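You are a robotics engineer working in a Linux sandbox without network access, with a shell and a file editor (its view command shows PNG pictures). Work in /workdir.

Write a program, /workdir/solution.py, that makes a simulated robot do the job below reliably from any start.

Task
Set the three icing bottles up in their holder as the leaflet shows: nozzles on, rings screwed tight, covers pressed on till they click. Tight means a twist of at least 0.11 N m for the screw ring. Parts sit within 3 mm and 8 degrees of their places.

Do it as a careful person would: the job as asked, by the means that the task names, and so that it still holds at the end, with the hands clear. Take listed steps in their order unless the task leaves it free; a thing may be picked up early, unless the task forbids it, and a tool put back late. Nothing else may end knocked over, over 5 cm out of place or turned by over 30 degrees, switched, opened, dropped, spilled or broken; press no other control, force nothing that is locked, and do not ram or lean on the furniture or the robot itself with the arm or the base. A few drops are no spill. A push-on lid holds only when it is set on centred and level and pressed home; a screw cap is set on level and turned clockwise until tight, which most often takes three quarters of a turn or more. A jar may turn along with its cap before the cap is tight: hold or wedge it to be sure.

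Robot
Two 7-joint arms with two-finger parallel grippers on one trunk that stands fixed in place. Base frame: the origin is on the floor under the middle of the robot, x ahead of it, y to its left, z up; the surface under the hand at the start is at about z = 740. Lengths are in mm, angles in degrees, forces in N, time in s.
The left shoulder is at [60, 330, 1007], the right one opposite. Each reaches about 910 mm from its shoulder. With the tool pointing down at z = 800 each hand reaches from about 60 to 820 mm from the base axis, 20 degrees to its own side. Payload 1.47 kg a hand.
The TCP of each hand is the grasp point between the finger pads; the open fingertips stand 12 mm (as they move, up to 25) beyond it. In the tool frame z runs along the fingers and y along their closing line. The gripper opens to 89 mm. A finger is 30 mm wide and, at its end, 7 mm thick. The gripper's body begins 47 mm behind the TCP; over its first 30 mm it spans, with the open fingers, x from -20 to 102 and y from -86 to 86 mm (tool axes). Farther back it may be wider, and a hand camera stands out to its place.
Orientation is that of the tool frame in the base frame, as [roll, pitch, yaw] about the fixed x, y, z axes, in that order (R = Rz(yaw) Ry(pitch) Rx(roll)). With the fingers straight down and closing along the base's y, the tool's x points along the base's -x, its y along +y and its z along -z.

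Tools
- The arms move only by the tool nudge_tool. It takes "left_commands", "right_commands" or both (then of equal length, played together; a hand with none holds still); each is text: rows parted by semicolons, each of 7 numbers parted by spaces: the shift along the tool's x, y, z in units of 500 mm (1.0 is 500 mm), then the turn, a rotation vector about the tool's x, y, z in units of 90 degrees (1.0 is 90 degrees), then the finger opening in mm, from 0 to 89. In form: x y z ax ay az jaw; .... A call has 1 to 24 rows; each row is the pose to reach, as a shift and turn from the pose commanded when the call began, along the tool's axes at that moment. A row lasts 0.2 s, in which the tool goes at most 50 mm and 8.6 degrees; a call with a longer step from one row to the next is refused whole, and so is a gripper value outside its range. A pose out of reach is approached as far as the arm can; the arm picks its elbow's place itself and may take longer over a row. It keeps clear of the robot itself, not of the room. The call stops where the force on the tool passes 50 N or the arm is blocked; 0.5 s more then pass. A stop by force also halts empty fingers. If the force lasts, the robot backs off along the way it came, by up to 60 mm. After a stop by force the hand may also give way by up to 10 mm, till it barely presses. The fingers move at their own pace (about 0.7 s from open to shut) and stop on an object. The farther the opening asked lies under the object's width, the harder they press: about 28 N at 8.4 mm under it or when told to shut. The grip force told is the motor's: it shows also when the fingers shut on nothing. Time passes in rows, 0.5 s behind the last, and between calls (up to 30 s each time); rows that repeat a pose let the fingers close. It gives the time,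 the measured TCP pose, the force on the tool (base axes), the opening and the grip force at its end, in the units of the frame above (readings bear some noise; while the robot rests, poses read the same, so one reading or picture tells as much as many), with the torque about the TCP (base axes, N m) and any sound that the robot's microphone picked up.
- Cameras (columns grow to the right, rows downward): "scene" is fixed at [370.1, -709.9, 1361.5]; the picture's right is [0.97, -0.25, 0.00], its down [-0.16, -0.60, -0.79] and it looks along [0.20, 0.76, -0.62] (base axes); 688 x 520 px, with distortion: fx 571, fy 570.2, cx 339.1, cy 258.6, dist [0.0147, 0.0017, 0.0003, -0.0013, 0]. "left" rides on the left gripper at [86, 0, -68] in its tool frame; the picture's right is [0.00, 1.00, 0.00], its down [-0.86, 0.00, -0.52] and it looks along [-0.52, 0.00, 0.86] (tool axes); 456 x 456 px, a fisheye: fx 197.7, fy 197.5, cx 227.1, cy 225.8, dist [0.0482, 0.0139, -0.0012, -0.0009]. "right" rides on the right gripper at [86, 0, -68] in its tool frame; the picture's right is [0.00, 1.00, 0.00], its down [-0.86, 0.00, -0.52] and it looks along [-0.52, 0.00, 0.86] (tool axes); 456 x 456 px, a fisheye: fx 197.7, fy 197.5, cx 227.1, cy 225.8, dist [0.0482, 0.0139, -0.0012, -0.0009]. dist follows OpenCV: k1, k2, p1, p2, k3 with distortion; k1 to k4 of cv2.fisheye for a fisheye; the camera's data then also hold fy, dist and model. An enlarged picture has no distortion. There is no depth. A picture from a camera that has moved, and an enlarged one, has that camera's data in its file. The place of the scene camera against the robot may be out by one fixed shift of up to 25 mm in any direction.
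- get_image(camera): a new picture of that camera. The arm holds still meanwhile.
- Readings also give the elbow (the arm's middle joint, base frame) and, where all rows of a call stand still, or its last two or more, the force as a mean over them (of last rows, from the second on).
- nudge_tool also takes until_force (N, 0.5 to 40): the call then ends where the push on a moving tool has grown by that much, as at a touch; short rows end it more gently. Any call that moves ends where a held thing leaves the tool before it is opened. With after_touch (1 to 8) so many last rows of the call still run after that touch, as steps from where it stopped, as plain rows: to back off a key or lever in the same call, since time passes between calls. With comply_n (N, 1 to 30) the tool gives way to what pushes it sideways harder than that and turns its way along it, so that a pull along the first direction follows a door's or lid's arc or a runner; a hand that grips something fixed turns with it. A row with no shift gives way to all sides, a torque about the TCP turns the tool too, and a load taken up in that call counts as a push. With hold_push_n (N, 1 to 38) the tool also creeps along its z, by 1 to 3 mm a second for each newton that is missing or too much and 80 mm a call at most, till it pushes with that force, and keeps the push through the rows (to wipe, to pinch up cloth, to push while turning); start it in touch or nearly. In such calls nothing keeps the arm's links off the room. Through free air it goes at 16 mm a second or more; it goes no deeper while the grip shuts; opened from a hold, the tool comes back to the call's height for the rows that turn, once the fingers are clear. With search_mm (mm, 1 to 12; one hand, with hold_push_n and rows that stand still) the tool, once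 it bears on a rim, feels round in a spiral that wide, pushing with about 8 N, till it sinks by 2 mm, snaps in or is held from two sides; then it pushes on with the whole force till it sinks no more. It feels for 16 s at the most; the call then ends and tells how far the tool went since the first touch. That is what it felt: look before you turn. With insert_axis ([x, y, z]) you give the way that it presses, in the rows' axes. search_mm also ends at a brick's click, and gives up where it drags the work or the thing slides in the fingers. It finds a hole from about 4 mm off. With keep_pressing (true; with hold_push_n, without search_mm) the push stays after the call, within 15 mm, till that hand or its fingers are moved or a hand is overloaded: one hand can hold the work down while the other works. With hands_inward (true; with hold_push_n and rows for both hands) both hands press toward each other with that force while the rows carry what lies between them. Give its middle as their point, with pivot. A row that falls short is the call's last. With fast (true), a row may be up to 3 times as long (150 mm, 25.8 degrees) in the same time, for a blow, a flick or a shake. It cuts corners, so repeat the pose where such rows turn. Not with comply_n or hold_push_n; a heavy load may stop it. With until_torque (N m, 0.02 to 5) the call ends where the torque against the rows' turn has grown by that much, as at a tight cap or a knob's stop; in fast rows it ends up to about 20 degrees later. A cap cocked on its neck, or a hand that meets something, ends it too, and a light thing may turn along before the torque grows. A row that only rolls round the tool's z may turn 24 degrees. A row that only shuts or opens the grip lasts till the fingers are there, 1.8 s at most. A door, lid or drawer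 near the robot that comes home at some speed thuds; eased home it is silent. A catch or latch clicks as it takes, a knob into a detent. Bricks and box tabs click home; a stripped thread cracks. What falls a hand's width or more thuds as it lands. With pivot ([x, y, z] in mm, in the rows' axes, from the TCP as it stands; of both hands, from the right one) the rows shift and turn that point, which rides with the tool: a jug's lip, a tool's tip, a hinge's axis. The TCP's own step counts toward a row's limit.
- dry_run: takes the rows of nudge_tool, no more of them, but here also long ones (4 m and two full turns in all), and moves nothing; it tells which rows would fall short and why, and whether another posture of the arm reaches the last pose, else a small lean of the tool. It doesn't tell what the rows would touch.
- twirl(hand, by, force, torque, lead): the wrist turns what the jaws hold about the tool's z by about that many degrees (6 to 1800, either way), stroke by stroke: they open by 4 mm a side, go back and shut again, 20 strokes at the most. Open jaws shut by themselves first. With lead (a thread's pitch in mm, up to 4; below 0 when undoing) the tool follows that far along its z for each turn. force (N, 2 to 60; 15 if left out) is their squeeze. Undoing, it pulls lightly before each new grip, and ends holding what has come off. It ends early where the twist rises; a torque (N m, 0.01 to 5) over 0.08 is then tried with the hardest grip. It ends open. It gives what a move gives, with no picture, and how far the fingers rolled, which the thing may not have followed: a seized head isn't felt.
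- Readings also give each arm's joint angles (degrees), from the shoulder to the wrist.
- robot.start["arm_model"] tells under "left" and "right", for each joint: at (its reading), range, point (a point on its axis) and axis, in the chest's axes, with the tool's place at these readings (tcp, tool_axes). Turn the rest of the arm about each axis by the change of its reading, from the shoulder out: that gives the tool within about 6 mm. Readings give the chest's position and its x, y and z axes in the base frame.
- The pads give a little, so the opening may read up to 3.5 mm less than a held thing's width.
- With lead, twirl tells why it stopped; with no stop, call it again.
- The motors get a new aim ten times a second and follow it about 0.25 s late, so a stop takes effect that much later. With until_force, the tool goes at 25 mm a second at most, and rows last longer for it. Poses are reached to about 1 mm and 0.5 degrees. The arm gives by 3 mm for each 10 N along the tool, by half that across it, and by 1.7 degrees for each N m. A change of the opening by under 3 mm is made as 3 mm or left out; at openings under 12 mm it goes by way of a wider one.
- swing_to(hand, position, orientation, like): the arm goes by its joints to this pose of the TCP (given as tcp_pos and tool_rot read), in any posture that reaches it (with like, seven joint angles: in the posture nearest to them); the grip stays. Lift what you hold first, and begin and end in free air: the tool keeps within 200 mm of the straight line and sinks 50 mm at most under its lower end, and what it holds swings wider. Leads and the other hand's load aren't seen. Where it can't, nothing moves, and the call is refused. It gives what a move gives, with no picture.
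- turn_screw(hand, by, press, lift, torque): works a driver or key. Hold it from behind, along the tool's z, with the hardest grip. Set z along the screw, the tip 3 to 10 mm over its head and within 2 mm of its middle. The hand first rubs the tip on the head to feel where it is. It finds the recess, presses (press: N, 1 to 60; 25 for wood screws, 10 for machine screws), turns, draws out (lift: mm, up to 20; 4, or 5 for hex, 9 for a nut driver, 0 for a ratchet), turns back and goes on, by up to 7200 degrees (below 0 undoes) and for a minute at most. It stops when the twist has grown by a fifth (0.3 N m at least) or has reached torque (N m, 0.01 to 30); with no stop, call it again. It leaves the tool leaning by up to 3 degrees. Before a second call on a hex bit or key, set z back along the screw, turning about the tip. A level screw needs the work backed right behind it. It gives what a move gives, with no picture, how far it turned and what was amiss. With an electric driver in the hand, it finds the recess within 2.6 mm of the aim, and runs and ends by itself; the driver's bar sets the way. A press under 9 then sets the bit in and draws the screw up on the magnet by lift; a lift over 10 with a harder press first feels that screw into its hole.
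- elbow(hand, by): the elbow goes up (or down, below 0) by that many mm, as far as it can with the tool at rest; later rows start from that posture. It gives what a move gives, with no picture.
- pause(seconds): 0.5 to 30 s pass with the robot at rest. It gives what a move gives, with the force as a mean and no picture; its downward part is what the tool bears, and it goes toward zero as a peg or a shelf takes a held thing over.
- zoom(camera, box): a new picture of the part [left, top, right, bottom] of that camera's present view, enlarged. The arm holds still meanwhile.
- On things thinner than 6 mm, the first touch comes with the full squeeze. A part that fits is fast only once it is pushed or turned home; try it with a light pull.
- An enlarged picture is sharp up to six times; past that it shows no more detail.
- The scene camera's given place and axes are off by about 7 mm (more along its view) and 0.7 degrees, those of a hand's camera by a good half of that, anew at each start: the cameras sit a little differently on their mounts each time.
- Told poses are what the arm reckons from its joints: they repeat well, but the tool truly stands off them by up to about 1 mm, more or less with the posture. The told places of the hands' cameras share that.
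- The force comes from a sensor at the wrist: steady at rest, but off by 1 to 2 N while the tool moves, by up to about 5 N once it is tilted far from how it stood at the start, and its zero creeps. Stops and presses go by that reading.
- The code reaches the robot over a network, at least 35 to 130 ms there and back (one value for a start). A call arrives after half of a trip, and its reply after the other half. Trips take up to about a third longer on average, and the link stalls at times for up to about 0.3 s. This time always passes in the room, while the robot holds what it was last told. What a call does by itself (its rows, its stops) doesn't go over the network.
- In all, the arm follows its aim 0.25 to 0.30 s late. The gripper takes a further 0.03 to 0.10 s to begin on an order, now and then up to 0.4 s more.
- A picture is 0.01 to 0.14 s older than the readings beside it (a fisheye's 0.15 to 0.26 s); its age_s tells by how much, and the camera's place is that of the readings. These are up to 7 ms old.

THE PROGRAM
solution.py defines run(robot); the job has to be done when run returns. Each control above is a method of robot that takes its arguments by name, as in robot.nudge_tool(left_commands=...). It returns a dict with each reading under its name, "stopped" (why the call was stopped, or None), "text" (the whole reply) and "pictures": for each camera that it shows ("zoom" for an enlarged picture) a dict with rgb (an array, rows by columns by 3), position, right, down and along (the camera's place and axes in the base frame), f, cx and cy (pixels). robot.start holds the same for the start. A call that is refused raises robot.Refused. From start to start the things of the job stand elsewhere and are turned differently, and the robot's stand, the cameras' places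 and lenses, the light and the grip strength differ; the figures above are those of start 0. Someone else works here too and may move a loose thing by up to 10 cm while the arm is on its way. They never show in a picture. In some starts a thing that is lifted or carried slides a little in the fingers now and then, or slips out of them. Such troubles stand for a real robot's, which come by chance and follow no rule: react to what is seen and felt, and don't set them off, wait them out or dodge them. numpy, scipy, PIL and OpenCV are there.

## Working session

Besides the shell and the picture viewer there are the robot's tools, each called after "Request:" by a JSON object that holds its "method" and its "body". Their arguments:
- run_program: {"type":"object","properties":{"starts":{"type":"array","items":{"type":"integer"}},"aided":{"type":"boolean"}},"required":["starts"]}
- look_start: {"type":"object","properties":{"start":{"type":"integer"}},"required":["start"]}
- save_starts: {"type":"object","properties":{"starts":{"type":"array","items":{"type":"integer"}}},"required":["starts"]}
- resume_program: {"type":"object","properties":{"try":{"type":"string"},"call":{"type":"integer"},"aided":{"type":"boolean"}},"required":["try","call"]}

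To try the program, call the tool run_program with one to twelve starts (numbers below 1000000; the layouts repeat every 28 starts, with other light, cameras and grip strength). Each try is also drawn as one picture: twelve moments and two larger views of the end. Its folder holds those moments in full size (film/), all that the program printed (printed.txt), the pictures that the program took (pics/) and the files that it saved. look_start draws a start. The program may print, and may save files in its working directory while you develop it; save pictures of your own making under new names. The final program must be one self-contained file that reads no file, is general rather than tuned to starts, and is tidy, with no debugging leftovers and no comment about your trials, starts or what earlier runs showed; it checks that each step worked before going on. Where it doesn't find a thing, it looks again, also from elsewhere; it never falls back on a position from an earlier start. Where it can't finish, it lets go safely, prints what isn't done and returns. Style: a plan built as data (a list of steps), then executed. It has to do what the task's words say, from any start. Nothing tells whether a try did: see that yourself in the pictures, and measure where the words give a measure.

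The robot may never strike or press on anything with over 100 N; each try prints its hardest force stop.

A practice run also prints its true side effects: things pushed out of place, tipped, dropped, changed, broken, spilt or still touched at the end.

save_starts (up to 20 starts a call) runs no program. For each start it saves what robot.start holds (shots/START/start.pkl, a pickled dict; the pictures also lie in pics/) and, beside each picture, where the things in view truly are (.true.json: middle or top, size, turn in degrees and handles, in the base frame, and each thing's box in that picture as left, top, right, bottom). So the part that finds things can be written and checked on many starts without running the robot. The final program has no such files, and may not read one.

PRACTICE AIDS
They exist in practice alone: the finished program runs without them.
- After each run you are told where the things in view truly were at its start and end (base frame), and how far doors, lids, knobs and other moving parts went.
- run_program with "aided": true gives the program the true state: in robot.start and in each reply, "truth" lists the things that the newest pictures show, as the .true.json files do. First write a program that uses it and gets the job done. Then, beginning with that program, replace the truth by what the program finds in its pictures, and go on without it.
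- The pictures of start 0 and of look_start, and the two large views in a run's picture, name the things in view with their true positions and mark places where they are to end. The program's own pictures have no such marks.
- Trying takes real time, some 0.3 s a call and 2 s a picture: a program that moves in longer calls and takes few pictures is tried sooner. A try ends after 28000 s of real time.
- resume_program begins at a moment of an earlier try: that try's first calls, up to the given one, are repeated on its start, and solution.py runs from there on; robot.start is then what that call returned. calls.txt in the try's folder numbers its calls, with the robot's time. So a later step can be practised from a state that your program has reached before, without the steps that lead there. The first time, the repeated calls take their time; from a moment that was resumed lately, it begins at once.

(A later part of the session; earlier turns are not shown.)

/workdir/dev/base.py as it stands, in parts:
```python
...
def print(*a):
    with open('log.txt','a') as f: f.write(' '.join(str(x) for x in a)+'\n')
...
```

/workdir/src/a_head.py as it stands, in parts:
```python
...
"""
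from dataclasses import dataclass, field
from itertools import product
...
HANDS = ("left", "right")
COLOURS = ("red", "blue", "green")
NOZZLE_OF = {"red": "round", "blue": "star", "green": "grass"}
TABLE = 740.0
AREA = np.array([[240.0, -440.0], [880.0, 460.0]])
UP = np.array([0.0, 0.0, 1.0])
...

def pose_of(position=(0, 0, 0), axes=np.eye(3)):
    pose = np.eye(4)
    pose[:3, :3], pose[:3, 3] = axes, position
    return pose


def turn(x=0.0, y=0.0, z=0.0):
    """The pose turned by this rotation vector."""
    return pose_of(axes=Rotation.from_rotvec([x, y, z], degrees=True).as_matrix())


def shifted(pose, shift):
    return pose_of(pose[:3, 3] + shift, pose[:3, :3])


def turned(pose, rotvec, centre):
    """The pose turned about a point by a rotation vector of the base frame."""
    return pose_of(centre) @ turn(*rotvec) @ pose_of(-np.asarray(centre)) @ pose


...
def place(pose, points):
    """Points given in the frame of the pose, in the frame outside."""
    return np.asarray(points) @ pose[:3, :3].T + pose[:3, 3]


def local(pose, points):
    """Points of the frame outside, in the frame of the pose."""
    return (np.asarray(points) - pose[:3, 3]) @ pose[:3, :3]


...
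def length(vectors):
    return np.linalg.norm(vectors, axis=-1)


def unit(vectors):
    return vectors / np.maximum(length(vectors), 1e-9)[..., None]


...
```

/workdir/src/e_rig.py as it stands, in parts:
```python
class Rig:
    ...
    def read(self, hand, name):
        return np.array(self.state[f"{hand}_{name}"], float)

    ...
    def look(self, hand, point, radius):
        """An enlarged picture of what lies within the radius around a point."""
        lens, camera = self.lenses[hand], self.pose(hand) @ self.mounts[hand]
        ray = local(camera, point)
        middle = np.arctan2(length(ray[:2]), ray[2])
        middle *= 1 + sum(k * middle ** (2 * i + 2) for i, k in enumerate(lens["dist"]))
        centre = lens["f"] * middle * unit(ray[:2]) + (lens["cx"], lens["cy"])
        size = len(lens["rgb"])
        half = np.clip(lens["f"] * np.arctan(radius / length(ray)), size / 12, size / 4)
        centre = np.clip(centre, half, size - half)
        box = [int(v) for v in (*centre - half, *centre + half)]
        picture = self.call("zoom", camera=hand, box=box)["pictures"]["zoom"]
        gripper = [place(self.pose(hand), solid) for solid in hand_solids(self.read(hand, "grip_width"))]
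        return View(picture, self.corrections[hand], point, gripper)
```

View /tmp/t.png

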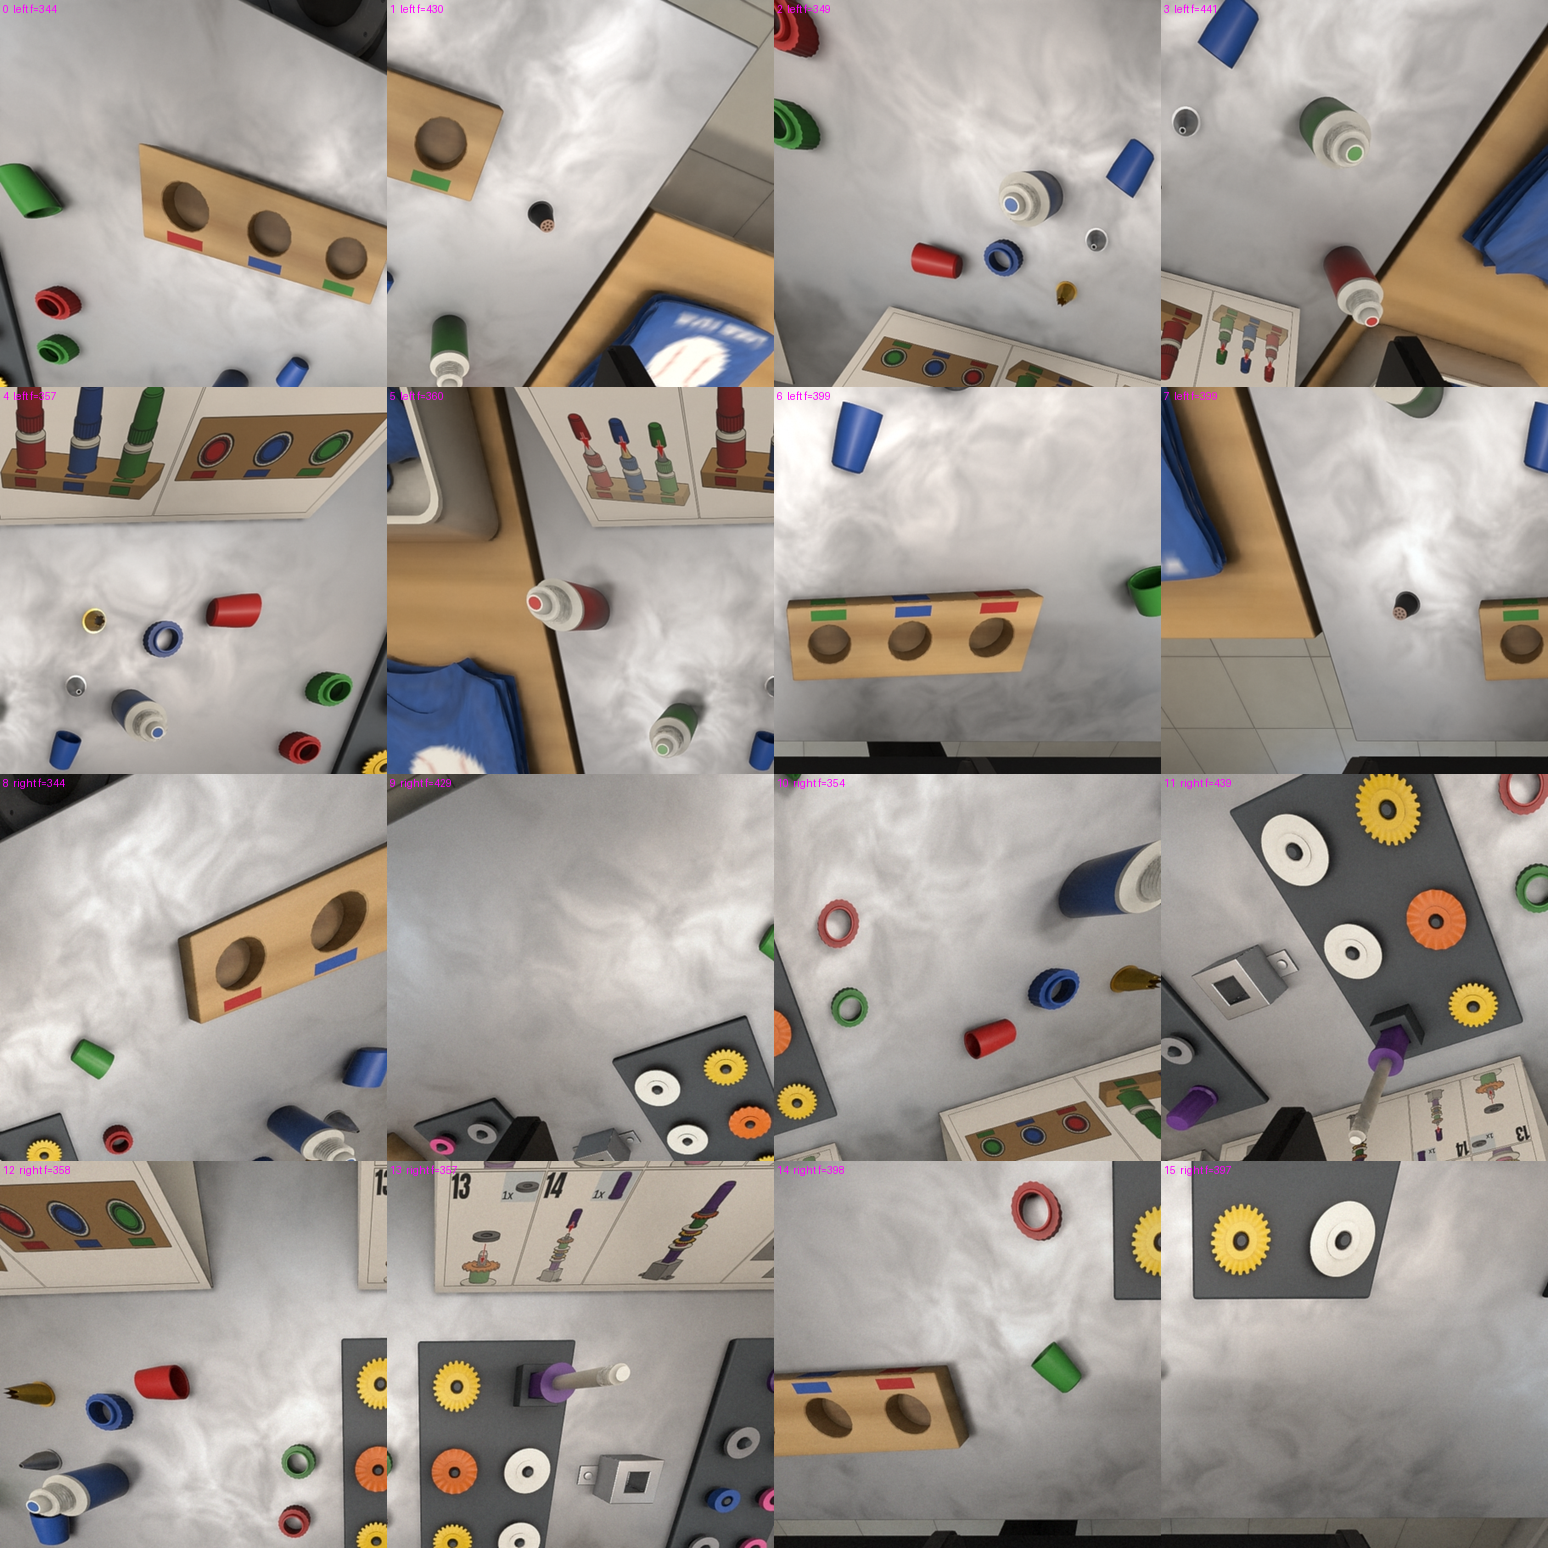

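View /tmp/m.png

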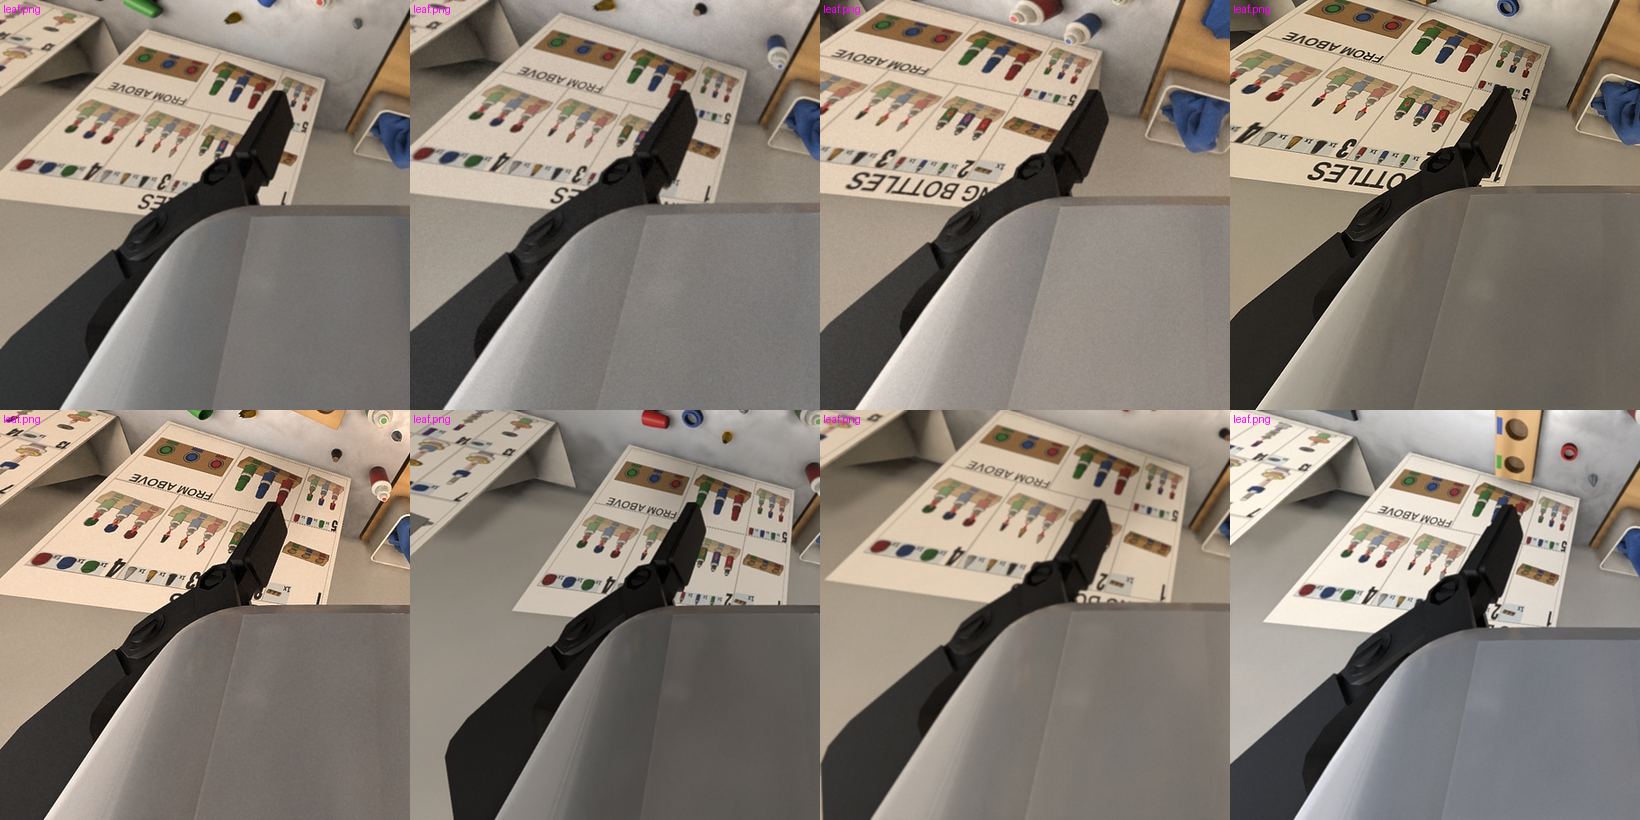

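```bash
cd /workdir
cd src; cat > b_shapes.py <<'E'

# ---------------------------------------------------------------- shapes

def along_path(corners, spacing):
    """Evenly spread points on a polyline, with its direction there."""
    points, directions = [], []
    for a, b in zip(corners[:-1], corners[1:]):
        count = max(1, round(length(b - a) / spacing))
        points += [a + (b - a) * (i + 0.5) / count for i in range(count)]
        directions += [(b - a) / count] * count
    return np.array(points), np.array(directions)


def circle(radius, height, spacing, centre=(0.0, 0.0)):
    angles = np.linspace(0, 2 * np.pi, max(8, round(2 * np.pi * radius / spacing)) + 1)
    corners = np.column_stack([centre[0] + radius * np.cos(angles), centre[1] + radius * np.sin(angles),
                               np.full(len(angles), height)])
    return corners[:-1], np.cross(UP, corners[:-1] - (*centre, height)) * angles[1]


def revolve(profile, angles):
    """The points of a profile of (radius, height), turned about z by the angles (radians)."""
    return np.column_stack([profile[:, 0] * np.cos(angles), profile[:, 0] * np.sin(angles), profile[:, 1]])


class Round:
    """A solid of revolution, from profiles of (radius, height).

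    rims are the circles that show as edges, paint is the stretch of heights that bears its colour,
    rests are the ways it can lie on a table, as (tilt, height of its origin).
    """

    def __init__(self, outside, bore, rims, paint, rests):
        self.outside, self.bore = np.array(outside, float), np.array(bore, float)
        self.paint, self.rests = paint, rests
        self.radius, self.height = self.outside.max(0)
        self.middle = np.array([0, 0, self.height / 2])
        self.size = np.hypot(self.radius, self.height / 2)
        wall, slope = along_path(self.outside, 2.5)
        self.wall, self.slope = wall[slope[:, 1] > 0.1], slope[slope[:, 1] > 0.1]
        self.rims = [np.vstack(v) for v in zip(*(circle(r, h, 3.0) for r, h in rims))]

    def radius_at(self, heights):
        return np.interp(heights, self.outside[:, 1], self.outside[:, 0], -1, -1)

    def contains(self, points):
        radius, height = length(points[..., :2]), points[..., 2]
        bore = np.interp(height, self.bore[:, 1], self.bore[:, 0], -1, -1)
        return (radius < self.radius_at(height) - 0.3) & (radius > bore + 0.3)

    def distance(self, points):
        """About how far the points lie outside."""
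        height = np.clip(points[..., 2], 0.01, self.height - 0.01)
        widest = np.maximum.accumulate(self.outside[::-1, 0])[::-1]
        out = length(points[..., :2]) - np.interp(height, self.outside[:, 1], widest)
        return outside_by(np.stack([out, np.abs(points[..., 2] - self.height / 2) - self.height / 2], -1))

    def edges(self, eye):
        """Points and steps of the outline and the rims, for an eye at this place."""
        radius, height = self.wall.T
        cosine = (radius + self.slope[:, 0] / self.slope[:, 1] * (eye[2] - height)) / length(eye[:2])
        grazed = np.abs(cosine) < 1
        points, steps = [self.rims[0]], [self.rims[1]]
        for side in (-1, 1):
            angles = np.arctan2(eye[1], eye[0]) + side * np.arccos(cosine[grazed])
            points.append(revolve(self.wall[grazed], angles))
            steps.append(revolve(self.slope[grazed], angles))
        return np.vstack(points), np.vstack(steps)

    def painted(self, eye):
        """Points of the coloured surface on the side of the eye."""
        wall = self.wall[(self.wall[:, 1] > self.paint[0]) & (self.wall[:, 1] < self.paint[1])] - (1.0, 0)
        return np.vstack([revolve(wall, np.arctan2(eye[1], eye[0]) + a) for a in (-0.8, -0.3, 0.3, 0.8)])


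class Holder:
    """The block with three holes and a colour tag beside each; its origin is on the table."""

    half = np.array([127.5, 42.5, 15.0])
    middle = np.array([0.0, 0.0, 15.0])
    size = length(half)
    holes = {"red": np.array([-85.0, 0, 6]), "blue": np.array([0.0, 0, 6]), "green": np.array([85.0, 0, 6])}
    tag = np.array([0.0, -33.5, 24.0])

    def __init__(self):
        square = np.array([[-1, -1, 0], [1, -1, 0], [1, 1, 0], [-1, 1, 0], [-1, -1, 0]], float)
        lines = [along_path(square * self.half + (0, 0, height), 7.0) for height in (0, 30)]
        for hole in self.holes.values():
            lines.append(along_path(square * (18, 5.5, 0) + hole + self.tag, 5.0))
            lines.append(circle(23.3, 30.0, 5.0, hole[:2]))
        self.lines = [np.vstack(v) for v in zip(*lines)]

    def contains(self, points):
        from_hole = np.hypot((points[..., 0] + 42.5) % 85 - 42.5, points[..., 1])
        return (self.distance(points) < -0.3) & ((from_hole > 23.6) | (points[..., 2] < 5.5))

    def distance(self, points):
        return outside_by(np.abs(points - self.middle) - self.half)

    def edges(self, eye):
        return self.lines


def outside_by(excess):
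    """The signed distance from a box, given how far each coordinate exceeds it."""
    return length(np.maximum(excess, 0)) + np.minimum(excess.max(-1), 0)


def nozzle_shape(tip, height, lying):
    return Round(outside=[(13, 0), (13, 1.5), (10.75, 1.5), (10.75, 12), (tip, height)],
                 bore=[(9.7, 0), (9.7, 12), (tip - 1, height)],
                 rims=[(13, 0), (13, 1.5), (9.7, 0), (tip, height)],
                 paint=(3, 26), rests=[(0, 0), (lying, 12.7)])


SHAPES = {
    "holder": Holder(),
    "bottle": Round(outside=[(19.5, 0), (22, 2.5), (22, 68), (15.5, 74), (13.5, 74), (13.5, 92), (8, 92),
                             (8, 97), (5.7, 102)],
                    bore=[(0, -2), (0, -1)],
                    rims=[(19.5, 0), (22, 2.5), (22, 64), (22, 68), (15.5, 74), (13, 92), (5.7, 102), (4, 102)],
                    paint=(28, 60), rests=[(0, 0), (90, 22)]),
    "round": nozzle_shape(2.5, 36, 104),
    "star": nozzle_shape(5.0, 37, 103),
    "grass": nozzle_shape(6.7, 33, 101),
    "ring": Round(outside=[(19, 0), (19, 19), (13.5, 19), (13.5, 25)],
                  bore=[(14.3, 0), (14.3, 16), (11.5, 16), (11.5, 25)],
                  rims=[(19, 0), (19, 19), (13.5, 25), (11.5, 25), (14.3, 0), (11.5, 16)],
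                  paint=(2, 18), rests=[(0, 0), (90, 19), (180, 25)]),
    "cover": Round(outside=[(17, 0), (17, 7), (14, 40), (11.5, 42)],
                   bore=[(13.7, 0), (13.7, 7), (11, 39)],
                   rims=[(17, 0), (13.7, 0), (14, 40), (11.5, 42)],
                   paint=(3, 38), rests=[(96, 17.6), (0, 0), (180, 42)]),
}
OPEN = 89.0


@dataclass(eq=False)
class Part:
    """A thing of the job. colour tells the bottle that it belongs to, tint how it looks."""

    kind: str
    colour: str
    tint: str
    pose: np.ndarray = None
    mounted: bool = False

    @property
    def shape(self):
        return SHAPES[self.kind]

    @property
    def middle(self):
        return place(self.pose, self.shape.middle)

    def __str__(self):
        return f"{self.kind} nozzle" if self.kind in NOZZLE_OF.values() else f"{self.colour} {self.kind}"


def resting_pose(shape, rest, middle, heading):
    """The pose of a shape that lies on the table with its middle over a point."""
    pose = turn(z=heading) @ turn(y=rest[0])
    return shifted(pose, (*(middle[:2] - place(pose, shape.middle)[:2]), TABLE + rest[1]))


def fingertip(width):
    """How far the fingertips stand beyond the TCP at this opening."""
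    return np.interp(width, (0, 21, 44, 66, OPEN), (25, 24.5, 23, 19, 12))


def hand_solids(width):
    """The hand as convex solids in the tool frame, each from two rectangles (x, x, y, y, z)."""
    tip, pad, knuckle = fingertip(width), width / 2, 54 + 0.3 * width
    finger = [((-15, 15, pad, pad + 7, tip), (-15, 15, pad, pad + 13, tip - 9)),
              ((-15, 15, pad, pad + 13, tip - 9), (-15, 15, pad, pad + 14, tip - 40)),
              ((-14, 14, pad + 3, pad + 22, tip - 36), (-20, 20, 8, knuckle, -60))]
    mirrored = [tuple((a, b, -d, -c, z) for a, b, c, d, z in ends) for ends in finger]
    body = [((-25, 25, -45, 45, -47), (-30, 30, -52, 52, -85))]
    behind = [((-30, 30, -52, 52, -85), (-38, 38, -52, 52, -150)),
              ((-58, -35, -16, 16, -77), (-58, -35, -16, 16, -122)),
              ((72, 102, -16, 16, -60), (30, 102, -16, 16, -100))]
    return [np.array([[(x, y, z) for x, y in product((a, b), (c, d))] for a, b, c, d, z in ends], float)
            for ends in finger + mirrored + body + behind]

E
cat > c_vision.py <<'E'

# ---------------------------------------------------------------- pictures

HUES = {"red": (0, 16), "blue": (220, 25), "green": (120, 35), "gold": (42, 16)}


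def camera_pose(picture):
    return pose_of(picture["position"], np.column_stack([picture[k] for k in ("right", "down", "along")]))


class View:
    """An enlarged picture, with its edges and colours worked out."""

    def __init__(self, picture, correction, aim, gripper):
        self.told, self.correction = camera_pose(picture), correction
        self.focal, self.centre = picture["f"], np.array([picture["cx"], picture["cy"]])
        self.pixel = local(self.told, aim)[2] / self.focal
        self.rgb = picture["rgb"]
        mask = np.ones(self.rgb.shape[:2], np.uint8)
        for solid in gripper:
            cv2.fillConvexPoly(mask, cv2.convexHull(self.project(solid.reshape(-1, 3)).astype(np.int32)), 0)
        margin = 2 * int(1.5 * self.focal / 110) + 1
        self.clear = cv2.erode(mask, np.ones((margin, margin), np.uint8)).astype(np.float32)
        self.edges = self.find_edges()
        self.soft_edges = cv2.GaussianBlur(self.edges, (0, 0), max(1.0, 0.8 / self.pixel))

    def find_edges(self):
        """Thin edges as vectors of at most unit length, at twice the angle of their normal."""
        blur = np.clip(0.25 / self.pixel, 0.9, 1.6)
        image = cv2.GaussianBlur(np.sqrt(self.rgb.astype(np.float32) + 8), (0, 0), blur)
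        dx, dy = (cv2.Sobel(image, -1, *order, scale=blur / 8) for order in ((1, 0), (0, 1)))
        xx, yy, xy = (dx * dx).sum(2), (dy * dy).sum(2), (dx * dy).sum(2)
        floor = 0.02 + 4 * np.median(xx + yy)
        strongest = cv2.dilate(xx + yy, np.ones((2 * round(blur) + 3,) * 2, np.uint8))
        return np.dstack([xx - yy, 2 * xy]) / (strongest + floor)[..., None]

    @cached_property
    def tints(self):
        """For each tint, how much each pixel looks like it."""
        rgb = cv2.GaussianBlur(self.rgb.astype(np.float32), (0, 0), 0.8)
        pale = rgb[(rgb.min(2) > 0.65 * rgb.max(2)) & (rgb.min(2) > 50)]
        hue, saturation, value = cv2.split(cv2.cvtColor(
            rgb / (np.median(pale, 0) if len(pale) else np.float32(150)), cv2.COLOR_RGB2HSV))
        vivid = np.clip((saturation - 0.15) / 0.2, 0, 1) * (value > 0.1)
        tints = {name: vivid * (np.abs((hue - mean + 180) % 360 - 180) < spread)
                 for name, (mean, spread) in HUES.items()}
        tints["black"] = (1 - vivid) * np.clip((0.42 - value) / 0.15, 0, 1)
        tints["silver"] = 1 - np.maximum(vivid, tints["black"])
        return {name: tint.astype(np.float32) for name, tint in tints.items()}

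    @property
    def camera(self):
        return self.told @ self.correction

    @property
    def eye(self):
        return self.camera[:3, 3]

    def project(self, points):
        rays = local(self.camera, points)
        return rays[..., :2] / np.maximum(rays[..., 2:], 1) * self.focal + self.centre

    def sample(self, image, points):
        """The image's values where a list or a table of points shows; 0 outside the picture."""
        pixels = self.project(points).astype(np.float32)
        values = cv2.remap(image, pixels.reshape(len(points), -1, 2), None, cv2.INTER_LINEAR)
        return values.reshape(points.shape[:-1] + image.shape[2:])

    def shows(self, point):
        return self.sample(self.clear, np.array([point]))[0] > 0.5


def hidden(shape, pose, points, eye):
    """Which of the points the shape hides from the eye."""
    points, eye = local(pose, points), local(pose, eye)
    rays = unit(eye - points)
    nearest = ((shape.middle - points) * rays).sum(1)
    passing = (length(points + nearest[:, None] * rays - shape.middle) < shape.size) & (nearest > -shape.size)
    first = np.maximum(nearest[passing] - shape.size, 0.8)
    depths = first[:, None] + np.arange(0, 2 * shape.size, max(1.2, shape.size / 30))
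    passing[passing] = shape.contains(points[passing, None] + depths[..., None] * rays[passing, None]).any(1)
    return passing


@dataclass
class Outline:
    """The edges that a shape shows in a view: points, the way across the edge, the edge vector
    expected in the picture and the length that each point stands for."""

    points: np.ndarray
    across: np.ndarray
    expected: np.ndarray
    weights: np.ndarray


def outline(shape, pose, view, others=()):
    eye = view.eye
    points, steps = shape.edges(local(pose, eye))
    points, steps = place(pose, points), steps @ pose[:3, :3].T
    seen = (view.sample(view.clear, points) > 0.99) & (points[:, 2] > TABLE - 2)
    for solid, where in [(shape, pose)] + [(other.shape, other.pose) for other in others]:
        if seen.any():
            seen[seen] = ~hidden(solid, where, points[seen], eye)
    points, steps = points[seen], steps[seen]
    across = np.cross(unit(eye - points), steps)
    du, dv = unit(view.project(points + 0.1 * steps) - view.project(points)).T
    return Outline(points, unit(across), np.column_stack([dv * dv - du * du, -2 * du * dv]), length(across))


def match(line, view, reach):
    """How far across the outline the nearest fitting edge lies at each point, and how clear it is."""
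    offsets = np.linspace(-1.5, 1.5, 2 * int(2.5 * reach / view.pixel) + 5) * reach
    probes = line.points[:, None] + offsets[:, None] * line.across[:, None]
    response = (view.sample(view.edges, probes) * line.expected[:, None]).sum(2)
    before, here, after = response[:, :-2], response[:, 1:-1], response[:, 2:]
    peaks = np.where((here > before) & (here >= after), np.maximum(here, 0), 0)
    best = np.arange(len(peaks)), (peaks * np.exp(-(offsets[1:-1] / reach) ** 2)).argmax(1)
    bend = np.maximum(2 * here[best] - before[best] - after[best], 1e-6)
    fine = np.clip((after[best] - before[best]) / (2 * bend), -0.5, 0.5)
    return offsets[1:-1][best[1]] + fine * (offsets[1] - offsets[0]), peaks[best]


def support(shape, pose, views, others=()):
    """The share of the shape's outline that the pictures bear out."""
    found, total = 0.0, 30.0
    for view in views:
        line = outline(shape, pose, view, others)
        if len(line.points):
            reach = 0.3 + 0.8 * view.pixel
            offsets, clearness = match(line, view, reach)
            found += line.weights @ (clearness * np.exp(-(offsets / reach) ** 2 / 2))
            total += line.weights.sum()
    return found / total


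def tint_share(part, pose, views, others=()):
    """The share of the part's coloured surface that has its tint in the pictures."""
    found, total = 0.0, 1.0
    for view in views:
        points = place(pose, part.shape.painted(local(pose, view.eye)))
        weights = view.sample(view.clear, points)
        for other in others:
            weights *= ~hidden(other.shape, other.pose, points, view.eye)
        found += weights @ view.sample(view.tints[part.tint], points)
        total += weights.sum()
    return found / total


def scan(shape, poses, shifts, views, others=(), slack=0):
    """Tries each pose at each of a table of shifts; gives the best score and pose. With slack, each
    view may be off by so many cells of that table."""
    best = (-1.0, poses[0])
    for pose in poses:
        found, total = np.zeros(shifts.shape[:2]), 30.0
        for view in views:
            line = outline(shape, pose, view, others)
            if len(line.points):
                keep = slice(None, None, 1 + len(line.points) // 90)
                edges = view.sample(view.soft_edges, shifts.reshape(-1, 1, 3) + line.points[keep])
                score = np.einsum("snk,nk->s", edges, (line.expected * line.weights[:, None])[keep]) * keep.step
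                found += ndimage.maximum_filter(score.reshape(found.shape), 2 * slack + 1)
                total += line.weights.sum()
        found = ndimage.uniform_filter(found, slack + 1 | 1) / total
        if found.max() > best[0]:
            best = (found.max(), shifted(pose, shifts.reshape(-1, 3)[found.argmax()]))
    return best


def shift_table(radius, step, first=(1, 0, 0), second=(0, 1, 0)):
    ticks = step * np.arange(-round(radius / step), round(radius / step) + 1)
    return ticks[:, None, None] * np.array(first, float) + ticks[None, :, None] * np.array(second, float)


def freedom(shift, spin, axes=np.eye(3)):
    """How a fit may move a thing: the spreads of its shift and turn along three axes."""
    return np.kron(np.eye(2), axes) * (*shift, *np.radians(spin))


ON_TABLE = freedom((8, 8, 0), (0, 0, 10))
CAMERA_PLAY = freedom((3, 3, 3), (0.3, 0.3, 0.3))


def fit(parts, freedoms, views, reaches, others=(), corrections=()):
    """Moves the parts, and the given camera corrections with them, till their outlines lie on the
    edges of the pictures. reaches tells how far each round looks for an edge."""
    moved = np.zeros((len(parts) + len(corrections), 6))
    for index, correction in enumerate(corrections, len(parts)):
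        spin = Rotation.from_matrix(correction[:3, :3]).as_rotvec()
        moved[index] = np.linalg.solve(CAMERA_PLAY, (*correction[:3, 3], *spin))
    for reach in reaches:
        normal, pull = np.eye(moved.size), -moved.ravel()
        for (index, part), view in product(enumerate(parts), views):
            line = outline(part.shape, part.pose, view, [p for p in (*parts, *others) if p is not part])
            if not len(line.points):
                continue
            span = reach + view.pixel
            offsets, clearness = match(line, view, span)
            weights = line.weights / 6 * clearness ** 2 / (1 + (offsets / (0.4 * span)) ** 2) / (0.3 * span) ** 2
            slopes = np.zeros((len(offsets), *moved.shape))
            slopes[:, index] = np.hstack([line.across, np.cross(line.points - part.middle, line.across)]) @ freedoms[index]
            for slot, correction in enumerate(corrections, len(parts)):
                if correction is view.correction:
                    across, rays = line.across @ view.camera[:3, :3], local(view.camera, line.points)
                    slopes[:, slot] = -np.hstack([across, np.cross(rays, across)]) @ CAMERA_PLAY
            slopes = slopes.reshape(len(offsets), -1)
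            normal += slopes.T @ (slopes * weights[:, None])
            pull = pull + slopes.T @ (weights * offsets)
        steps = np.linalg.solve(normal, pull).reshape(-1, 6)
        moved += steps
        for part, play, step in zip(parts, freedoms, steps):
            twist = play @ step
            part.pose = shifted(turned(part.pose, np.degrees(twist[3:]), part.middle), twist[:3])
        for correction, step in zip(corrections, steps[len(parts):]):
            twist = CAMERA_PLAY @ step
            correction[:] = correction @ shifted(turn(*np.degrees(twist[3:])), twist[:3])


# ---------------------------------------------------------------- finding things on the table

CELL = 4.0


def table_grid(height):
    xs, ys = (np.arange(low, high, CELL) for low, high in AREA.T)
    return np.stack(np.meshgrid(xs, ys, [height], indexing="ij"), -1)[:, :, 0]


def table_map(views, image_of, height):
    """The mean over the views of an image, laid onto a level plane."""
    grid = table_grid(height)
    clear = [view.sample(view.clear, grid) for view in views]
    return sum(c * view.sample(image_of(view), grid) for c, view in zip(clear, views)) / (sum(clear) + 0.3)


def spots(chart, height, count, size=8.0):
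    """The places where a table map stands out most from its surroundings."""
    blobs = ndimage.gaussian_filter(chart, size / CELL) - ndimage.gaussian_filter(chart, 3 * size / CELL)
    peaks = (blobs == ndimage.maximum_filter(blobs, 7)) & (blobs > 0.01)
    return table_grid(height)[peaks][np.argsort(-blobs[peaks])[:count]]


def tint_image(view, tint):
    """Where a thing of this tint may be. Silver is told from the table by its edges alone."""
    if tint != "silver":
        return view.tints[tint]
    plain = cv2.erode(view.tints["silver"] + view.tints["black"], np.ones((7, 7), np.uint8))
    return length(view.edges) * plain


def find_holder(holder, views, others=(), slack=0):
    """Looks for three colour tags in a row; gives the best score and pose."""
    height = TABLE + 2 * Holder.half[2]
    charts = {colour: ndimage.gaussian_filter(table_map(views, lambda v: v.tints[colour], height), 1.2)
              for colour in COLOURS}
    guesses = []
    for spot, heading in product(spots(charts["blue"], height, 10, 5.0), range(0, 360, 3)):
        pose = pose_of(spot) @ turn(z=heading) @ pose_of(-Holder.holes["blue"] - Holder.tag)
        cells = {c: (place(pose, Holder.holes[c] + Holder.tag)[:2] - AREA[0]) / CELL for c in COLOURS}
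        guesses.append((min(ndimage.map_coordinates(charts[c], cells[c][:, None], order=1)[0] for c in COLOURS),
                        pose))
    guesses.sort(key=lambda guess: -guess[0])
    return max((scan(holder.shape, [turned(pose, (0, 0, a), pose[:3, 3]) for a in (-1, 1)], shift_table(16, 2),
                     views, others, slack) for _, pose in guesses[:6]), key=lambda found: found[0])


def sightings(part, views, others, rests, slack=0):
    """Places where a loose part may lie, each as (score, pose)."""
    found = []
    chart = table_map(views, lambda view: tint_image(view, part.tint), TABLE + 12)
    for spot, rest in product(spots(chart, TABLE + 12, 16 if part.tint == "silver" else 7), rests):
        near = [view for view in views if view.shows(spot)]
        around = [other for other in others if length(other.middle - spot) < other.shape.size + 90]
        headings = range(0, 360, 15) if rest[0] % 180 else [0]
        poses = [resting_pose(part.shape, rest, spot, heading) for heading in headings]
        score, pose = scan(part.shape, poses, shift_table(22 if part.kind == "bottle" else 14, 2), near, around, slack)
        trial = Part(part.kind, part.colour, part.tint, pose)
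        if not slack:
            fit([trial], [ON_TABLE], near, (2, 1, 0.5), around)
            score = support(part.shape, trial.pose, near, around)
        found.append((score * min(1, tint_share(part, trial.pose, near, around) / 0.6), trial.pose))
    return found

E
sed -i 's/^from dataclasses import dataclass, field/from dataclasses import dataclass, field\nfrom functools import cached_property/' a_head.py
sed -i 's/for solid in hand_solids(self.read(hand, "grip_width"))\]/for solid in hand_solids(self.read(hand, "grip_width"))[:7]]/' e_rig.py
cat > ../dev/vt.py <<'E'
"""offline helpers"""
import sys,pickle,json,glob,time,numpy as np,cv2,types
from PIL import Image
S=types.ModuleType('S'); sys.modules['S']=S
exec(compile(''.join(open(f).read() for f in sorted(glob.glob('/workdir/src/[a-z]_*.py'))),'sol','exec'),S.__dict__)
from S import *
NAMES=[('holder','wooden'),('bottle','red'),('round','red'),('bottle','blue'),('star','blue'),('bottle','green'),('grass','green'),('ring','red'),('cover','red'),('ring','blue'),('cover','blue'),('ring','green'),('cover','green')]
TINT={'round':'silver','star':'gold','grass':'black'}
def true_parts(things):
    th=[t for t in things if any(k in t['name'] for k in ('bottle','nozzle','screw ring'))]; assert len(th)==13,len(th)
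    out=[]
    for (k,c),t in zip(NAMES,th):
        p=Part(k,c,TINT.get(k,c)); ce=np.array(t['centre'])
        if k=='holder': p.pose=pose_of((ce[0],ce[1],740))@turn(z=t['yaw'])
        else:
            T=turn(z=t['yaw'])@turn(y=t['tilt']); p.pose=shifted(T,ce-place(T,p.shape.middle))
            if t['tilt']==0 and ce[2]<793: p.pose[2,3]=740
            if k=='cover' and t['tilt']>80: p.pose=resting_pose(p.shape,p.shape.rests[0],ce,t['yaw'])
        out.append(p)
    return out
def load(f):
    d=pickle.load(open(f,'rb')); corr={h:np.eye(4) for h in HANDS}
    V=[View(v['pic'],corr[v['hand']],v['aim'],[place(v['pose'],s) for s in hand_solids(v['w'])[:7]]) for v in d['views']]
    return d,V,corr
def overlay(view,parts,sc=2,crop=None):
    im=cv2.resize((255*(view.rgb/255.)**.8).astype(np.uint8),None,fx=sc,fy=sc,interpolation=cv2.INTER_CUBIC)
    cs,_=cv2.findContours(cv2.resize((view.clear<.5).astype(np.uint8),None,fx=sc,fy=sc,interpolation=0),cv2.RETR_LIST,cv2.CHAIN_APPROX_NONE); cv2.drawContours(im,cs,-1,(0,255,255),1)
    for p in parts:
        L=outline(p.shape,p.pose,view,[o for o in parts if o is not p])
        for u in view.project(L.points): cv2.circle(im,tuple(int(round(((v+.5)*sc-.5)*16)) for v in u),16,(255,0,255),-1,cv2.LINE_AA,4)
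    return im
def sheet(ims,cols,name='/tmp/m.png'):
    h=max(i.shape[0] for i in ims); w=max(i.shape[1] for i in ims); W=np.zeros((h*((len(ims)+cols-1)//cols),w*cols,3),np.uint8)
    for k,i in enumerate(ims): W[h*(k//cols):h*(k//cols)+i.shape[0],w*(k%cols):w*(k%cols)+i.shape[1]]=i
    Image.fromarray(W).save(name)
def cshow(corr): return ' '.join(f"{h[0]}:{np.round(c[:3,3],1)}{np.round(Rotation.from_matrix(c[:3,:3]).as_rotvec(degrees=True),2)}" for h,c in corr.items())
np.set_printoptions(suppress=True,linewidth=200)
E
cd ..; cat > /tmp/t1.py <<'E'
sys_path=__import__('sys').path.insert(0,'/workdir/dev')
from vt import *
for f in sorted(glob.glob('runs/014*/survey.pkl')):
    t=time.time(); d,V,corr=load(f); T=true_parts(d['start']['truth']); P=true_parts(d['start']['truth']); t1=time.time()
    fit(P,[ON_TABLE]*13,V,(6,5,4,3,2,1.5,1,.7,.5),corrections=list(corr.values())); t2=time.time()
    E=np.array([(p.middle-q.middle)[:2] for p,q in zip(P,T)])
    print(f[5:17],cshow(corr),'mean',E.mean(0).round(2),'sd',E.std(0).round(2),'max',abs(E).max().round(1),f'{t1-t:.1f} {t2-t1:.1f}s')
    print('   sup',np.round([support(p.shape,p.pose,V,[o for o in P if o is not p]) for p in P],2),'tint',np.round([tint_share(p,p.pose,V,[o for o in P if o is not p]) for p in P[1:]],2))
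    if '47' in f: sheet([overlay(V[i],P,1.7) for i in (2,4,10,12)],2)
E
python /tmp/t1.py
```

```text
014_start33/ l:[-2.3 -0.2  4.9][-0.59 -0.37 -0.29] r:[ 1.7 -0.6 -1.8][ 0.49 -0.04  0.35] mean [0.96 0.79] sd [0.74 0.83] max 2.0 0.5 2.3s
   sup [0.67 0.53 0.34 0.62 0.47 0.56 0.62 0.51 0.57 0.53 0.54 0.51 0.63] tint [0.66 0.98 0.72 0.99 0.49 0.75 0.98 1.   0.88 1.   0.67 0.99]
014_start35/ l:[-0.1  3.2  2.5][0.17 0.2  0.21] r:[ 7.3  2.4 -0.7][ 0.17 -0.15 -0.68] mean [ 0.15 -1.31] sd [0.58 1.2 ] max 4.7 0.5 2.0s
   sup [0.64 0.46 0.36 0.52 0.33 0.47 0.35 0.38 0.37 0.44 0.33 0.35 0.22] tint [0.94 0.93 0.71 0.89 0.52 0.84 0.83 0.93 0.75 0.85 0.84 0.9 ]
014_start37/ l:[1.8 2.8 1.3][ 0.24 -0.38  0.16] r:[4.6 6.4 0.1][-0.12  0.01 -0.12] mean [ 0.54 -1.51] sd [0.59 0.51] max 2.2 0.5 2.4s
   sup [0.65 0.57 0.27 0.57 0.4  0.57 0.64 0.47 0.49 0.48 0.57 0.49 0.52] tint [0.99 0.98 0.89 0.99 0.66 0.87 0.98 0.99 0.86 1.   0.88 1.  ]
014_start40/ l:[ 2.9  2.9 -4.5][ 0.29  0.59 -0.45] r:[1.6 3.4 3.9][ 0.1  -0.05  0.43] mean [-0.77  1.06] sd [0.38 0.44] max 1.8 0.4 2.0s
   sup [0.72 0.6  0.33 0.57 0.38 0.53 0.58 0.53 0.61 0.49 0.61 0.55 0.5 ] tint [0.98 0.89 0.68 0.99 0.53 0.99 0.99 0.99 0.98 0.99 0.98 1.  ]
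014_start43/ l:[ 1.3  0.5 -0.6][ 0.25  0.17 -0.16] r:[-0.1  0.3 -4.8][-0.02 -0.04  0.34] mean [ 1.75 -0.69] sd [0.25 0.48] max 2.2 0.5 2.4s
   sup [0.69 0.57 0.36 0.59 0.4  0.56 0.68 0.53 0.51 0.5  0.53 0.53 0.54] tint [0.93 0.87 0.93 0.99 0.52 0.86 0.97 1.   0.93 0.99 0.96 1.  ]
014_start47/ l:[-2.5 -2.3 -4.2][-0.5   0.02  0.04] r:[ 3.6 -0.4 -0.2][-0.27  0.12  0.26] mean [ 0.87 -0.14] sd [0.5  0.73] max 2.0 0.4 1.8s
   sup [0.74 0.57 0.34 0.56 0.35 0.55 0.65 0.51 0.46 0.47 0.61 0.51 0.52] tint [0.96 0.84 0.78 0.98 0.55 0.99 0.94 1.   0.96 1.   0.86 0.99]
014_start49/ l:[-1.   2.4 -0.4][ 0.38 -0.4  -0.14] r:[ 0.5 -2.2 -0.7][-0.19  0.11  0.18] mean [-0.43  0.29] sd [0.43 0.58] max 1.2 0.5 2.1s
   sup [0.69 0.55 0.37 0.61 0.41 0.57 0.56 0.51 0.54 0.52 0.54 0.54 0.53] tint [0.68 0.99 0.59 0.99 0.84 0.99 0.99 1.   0.98 1.   0.85 1.  ]
014_start54/ l:[-2.4 -1.2  3.7][ 0.08 -0.22 -0.21] r:[ 0.  -4.   3.3][0.09 0.15 0.26] mean [ 0.2 -0. ] sd [0.47 0.55] max 1.3 0.4 2.3s
   sup [0.69 0.54 0.52 0.52 0.45 0.57 0.65 0.55 0.52 0.56 0.56 0.51 0.57] tint [0.93 0.98 0.4  0.99 0.42 0.95 0.95 1.   0.99 0.99 0.95 0.99]
```

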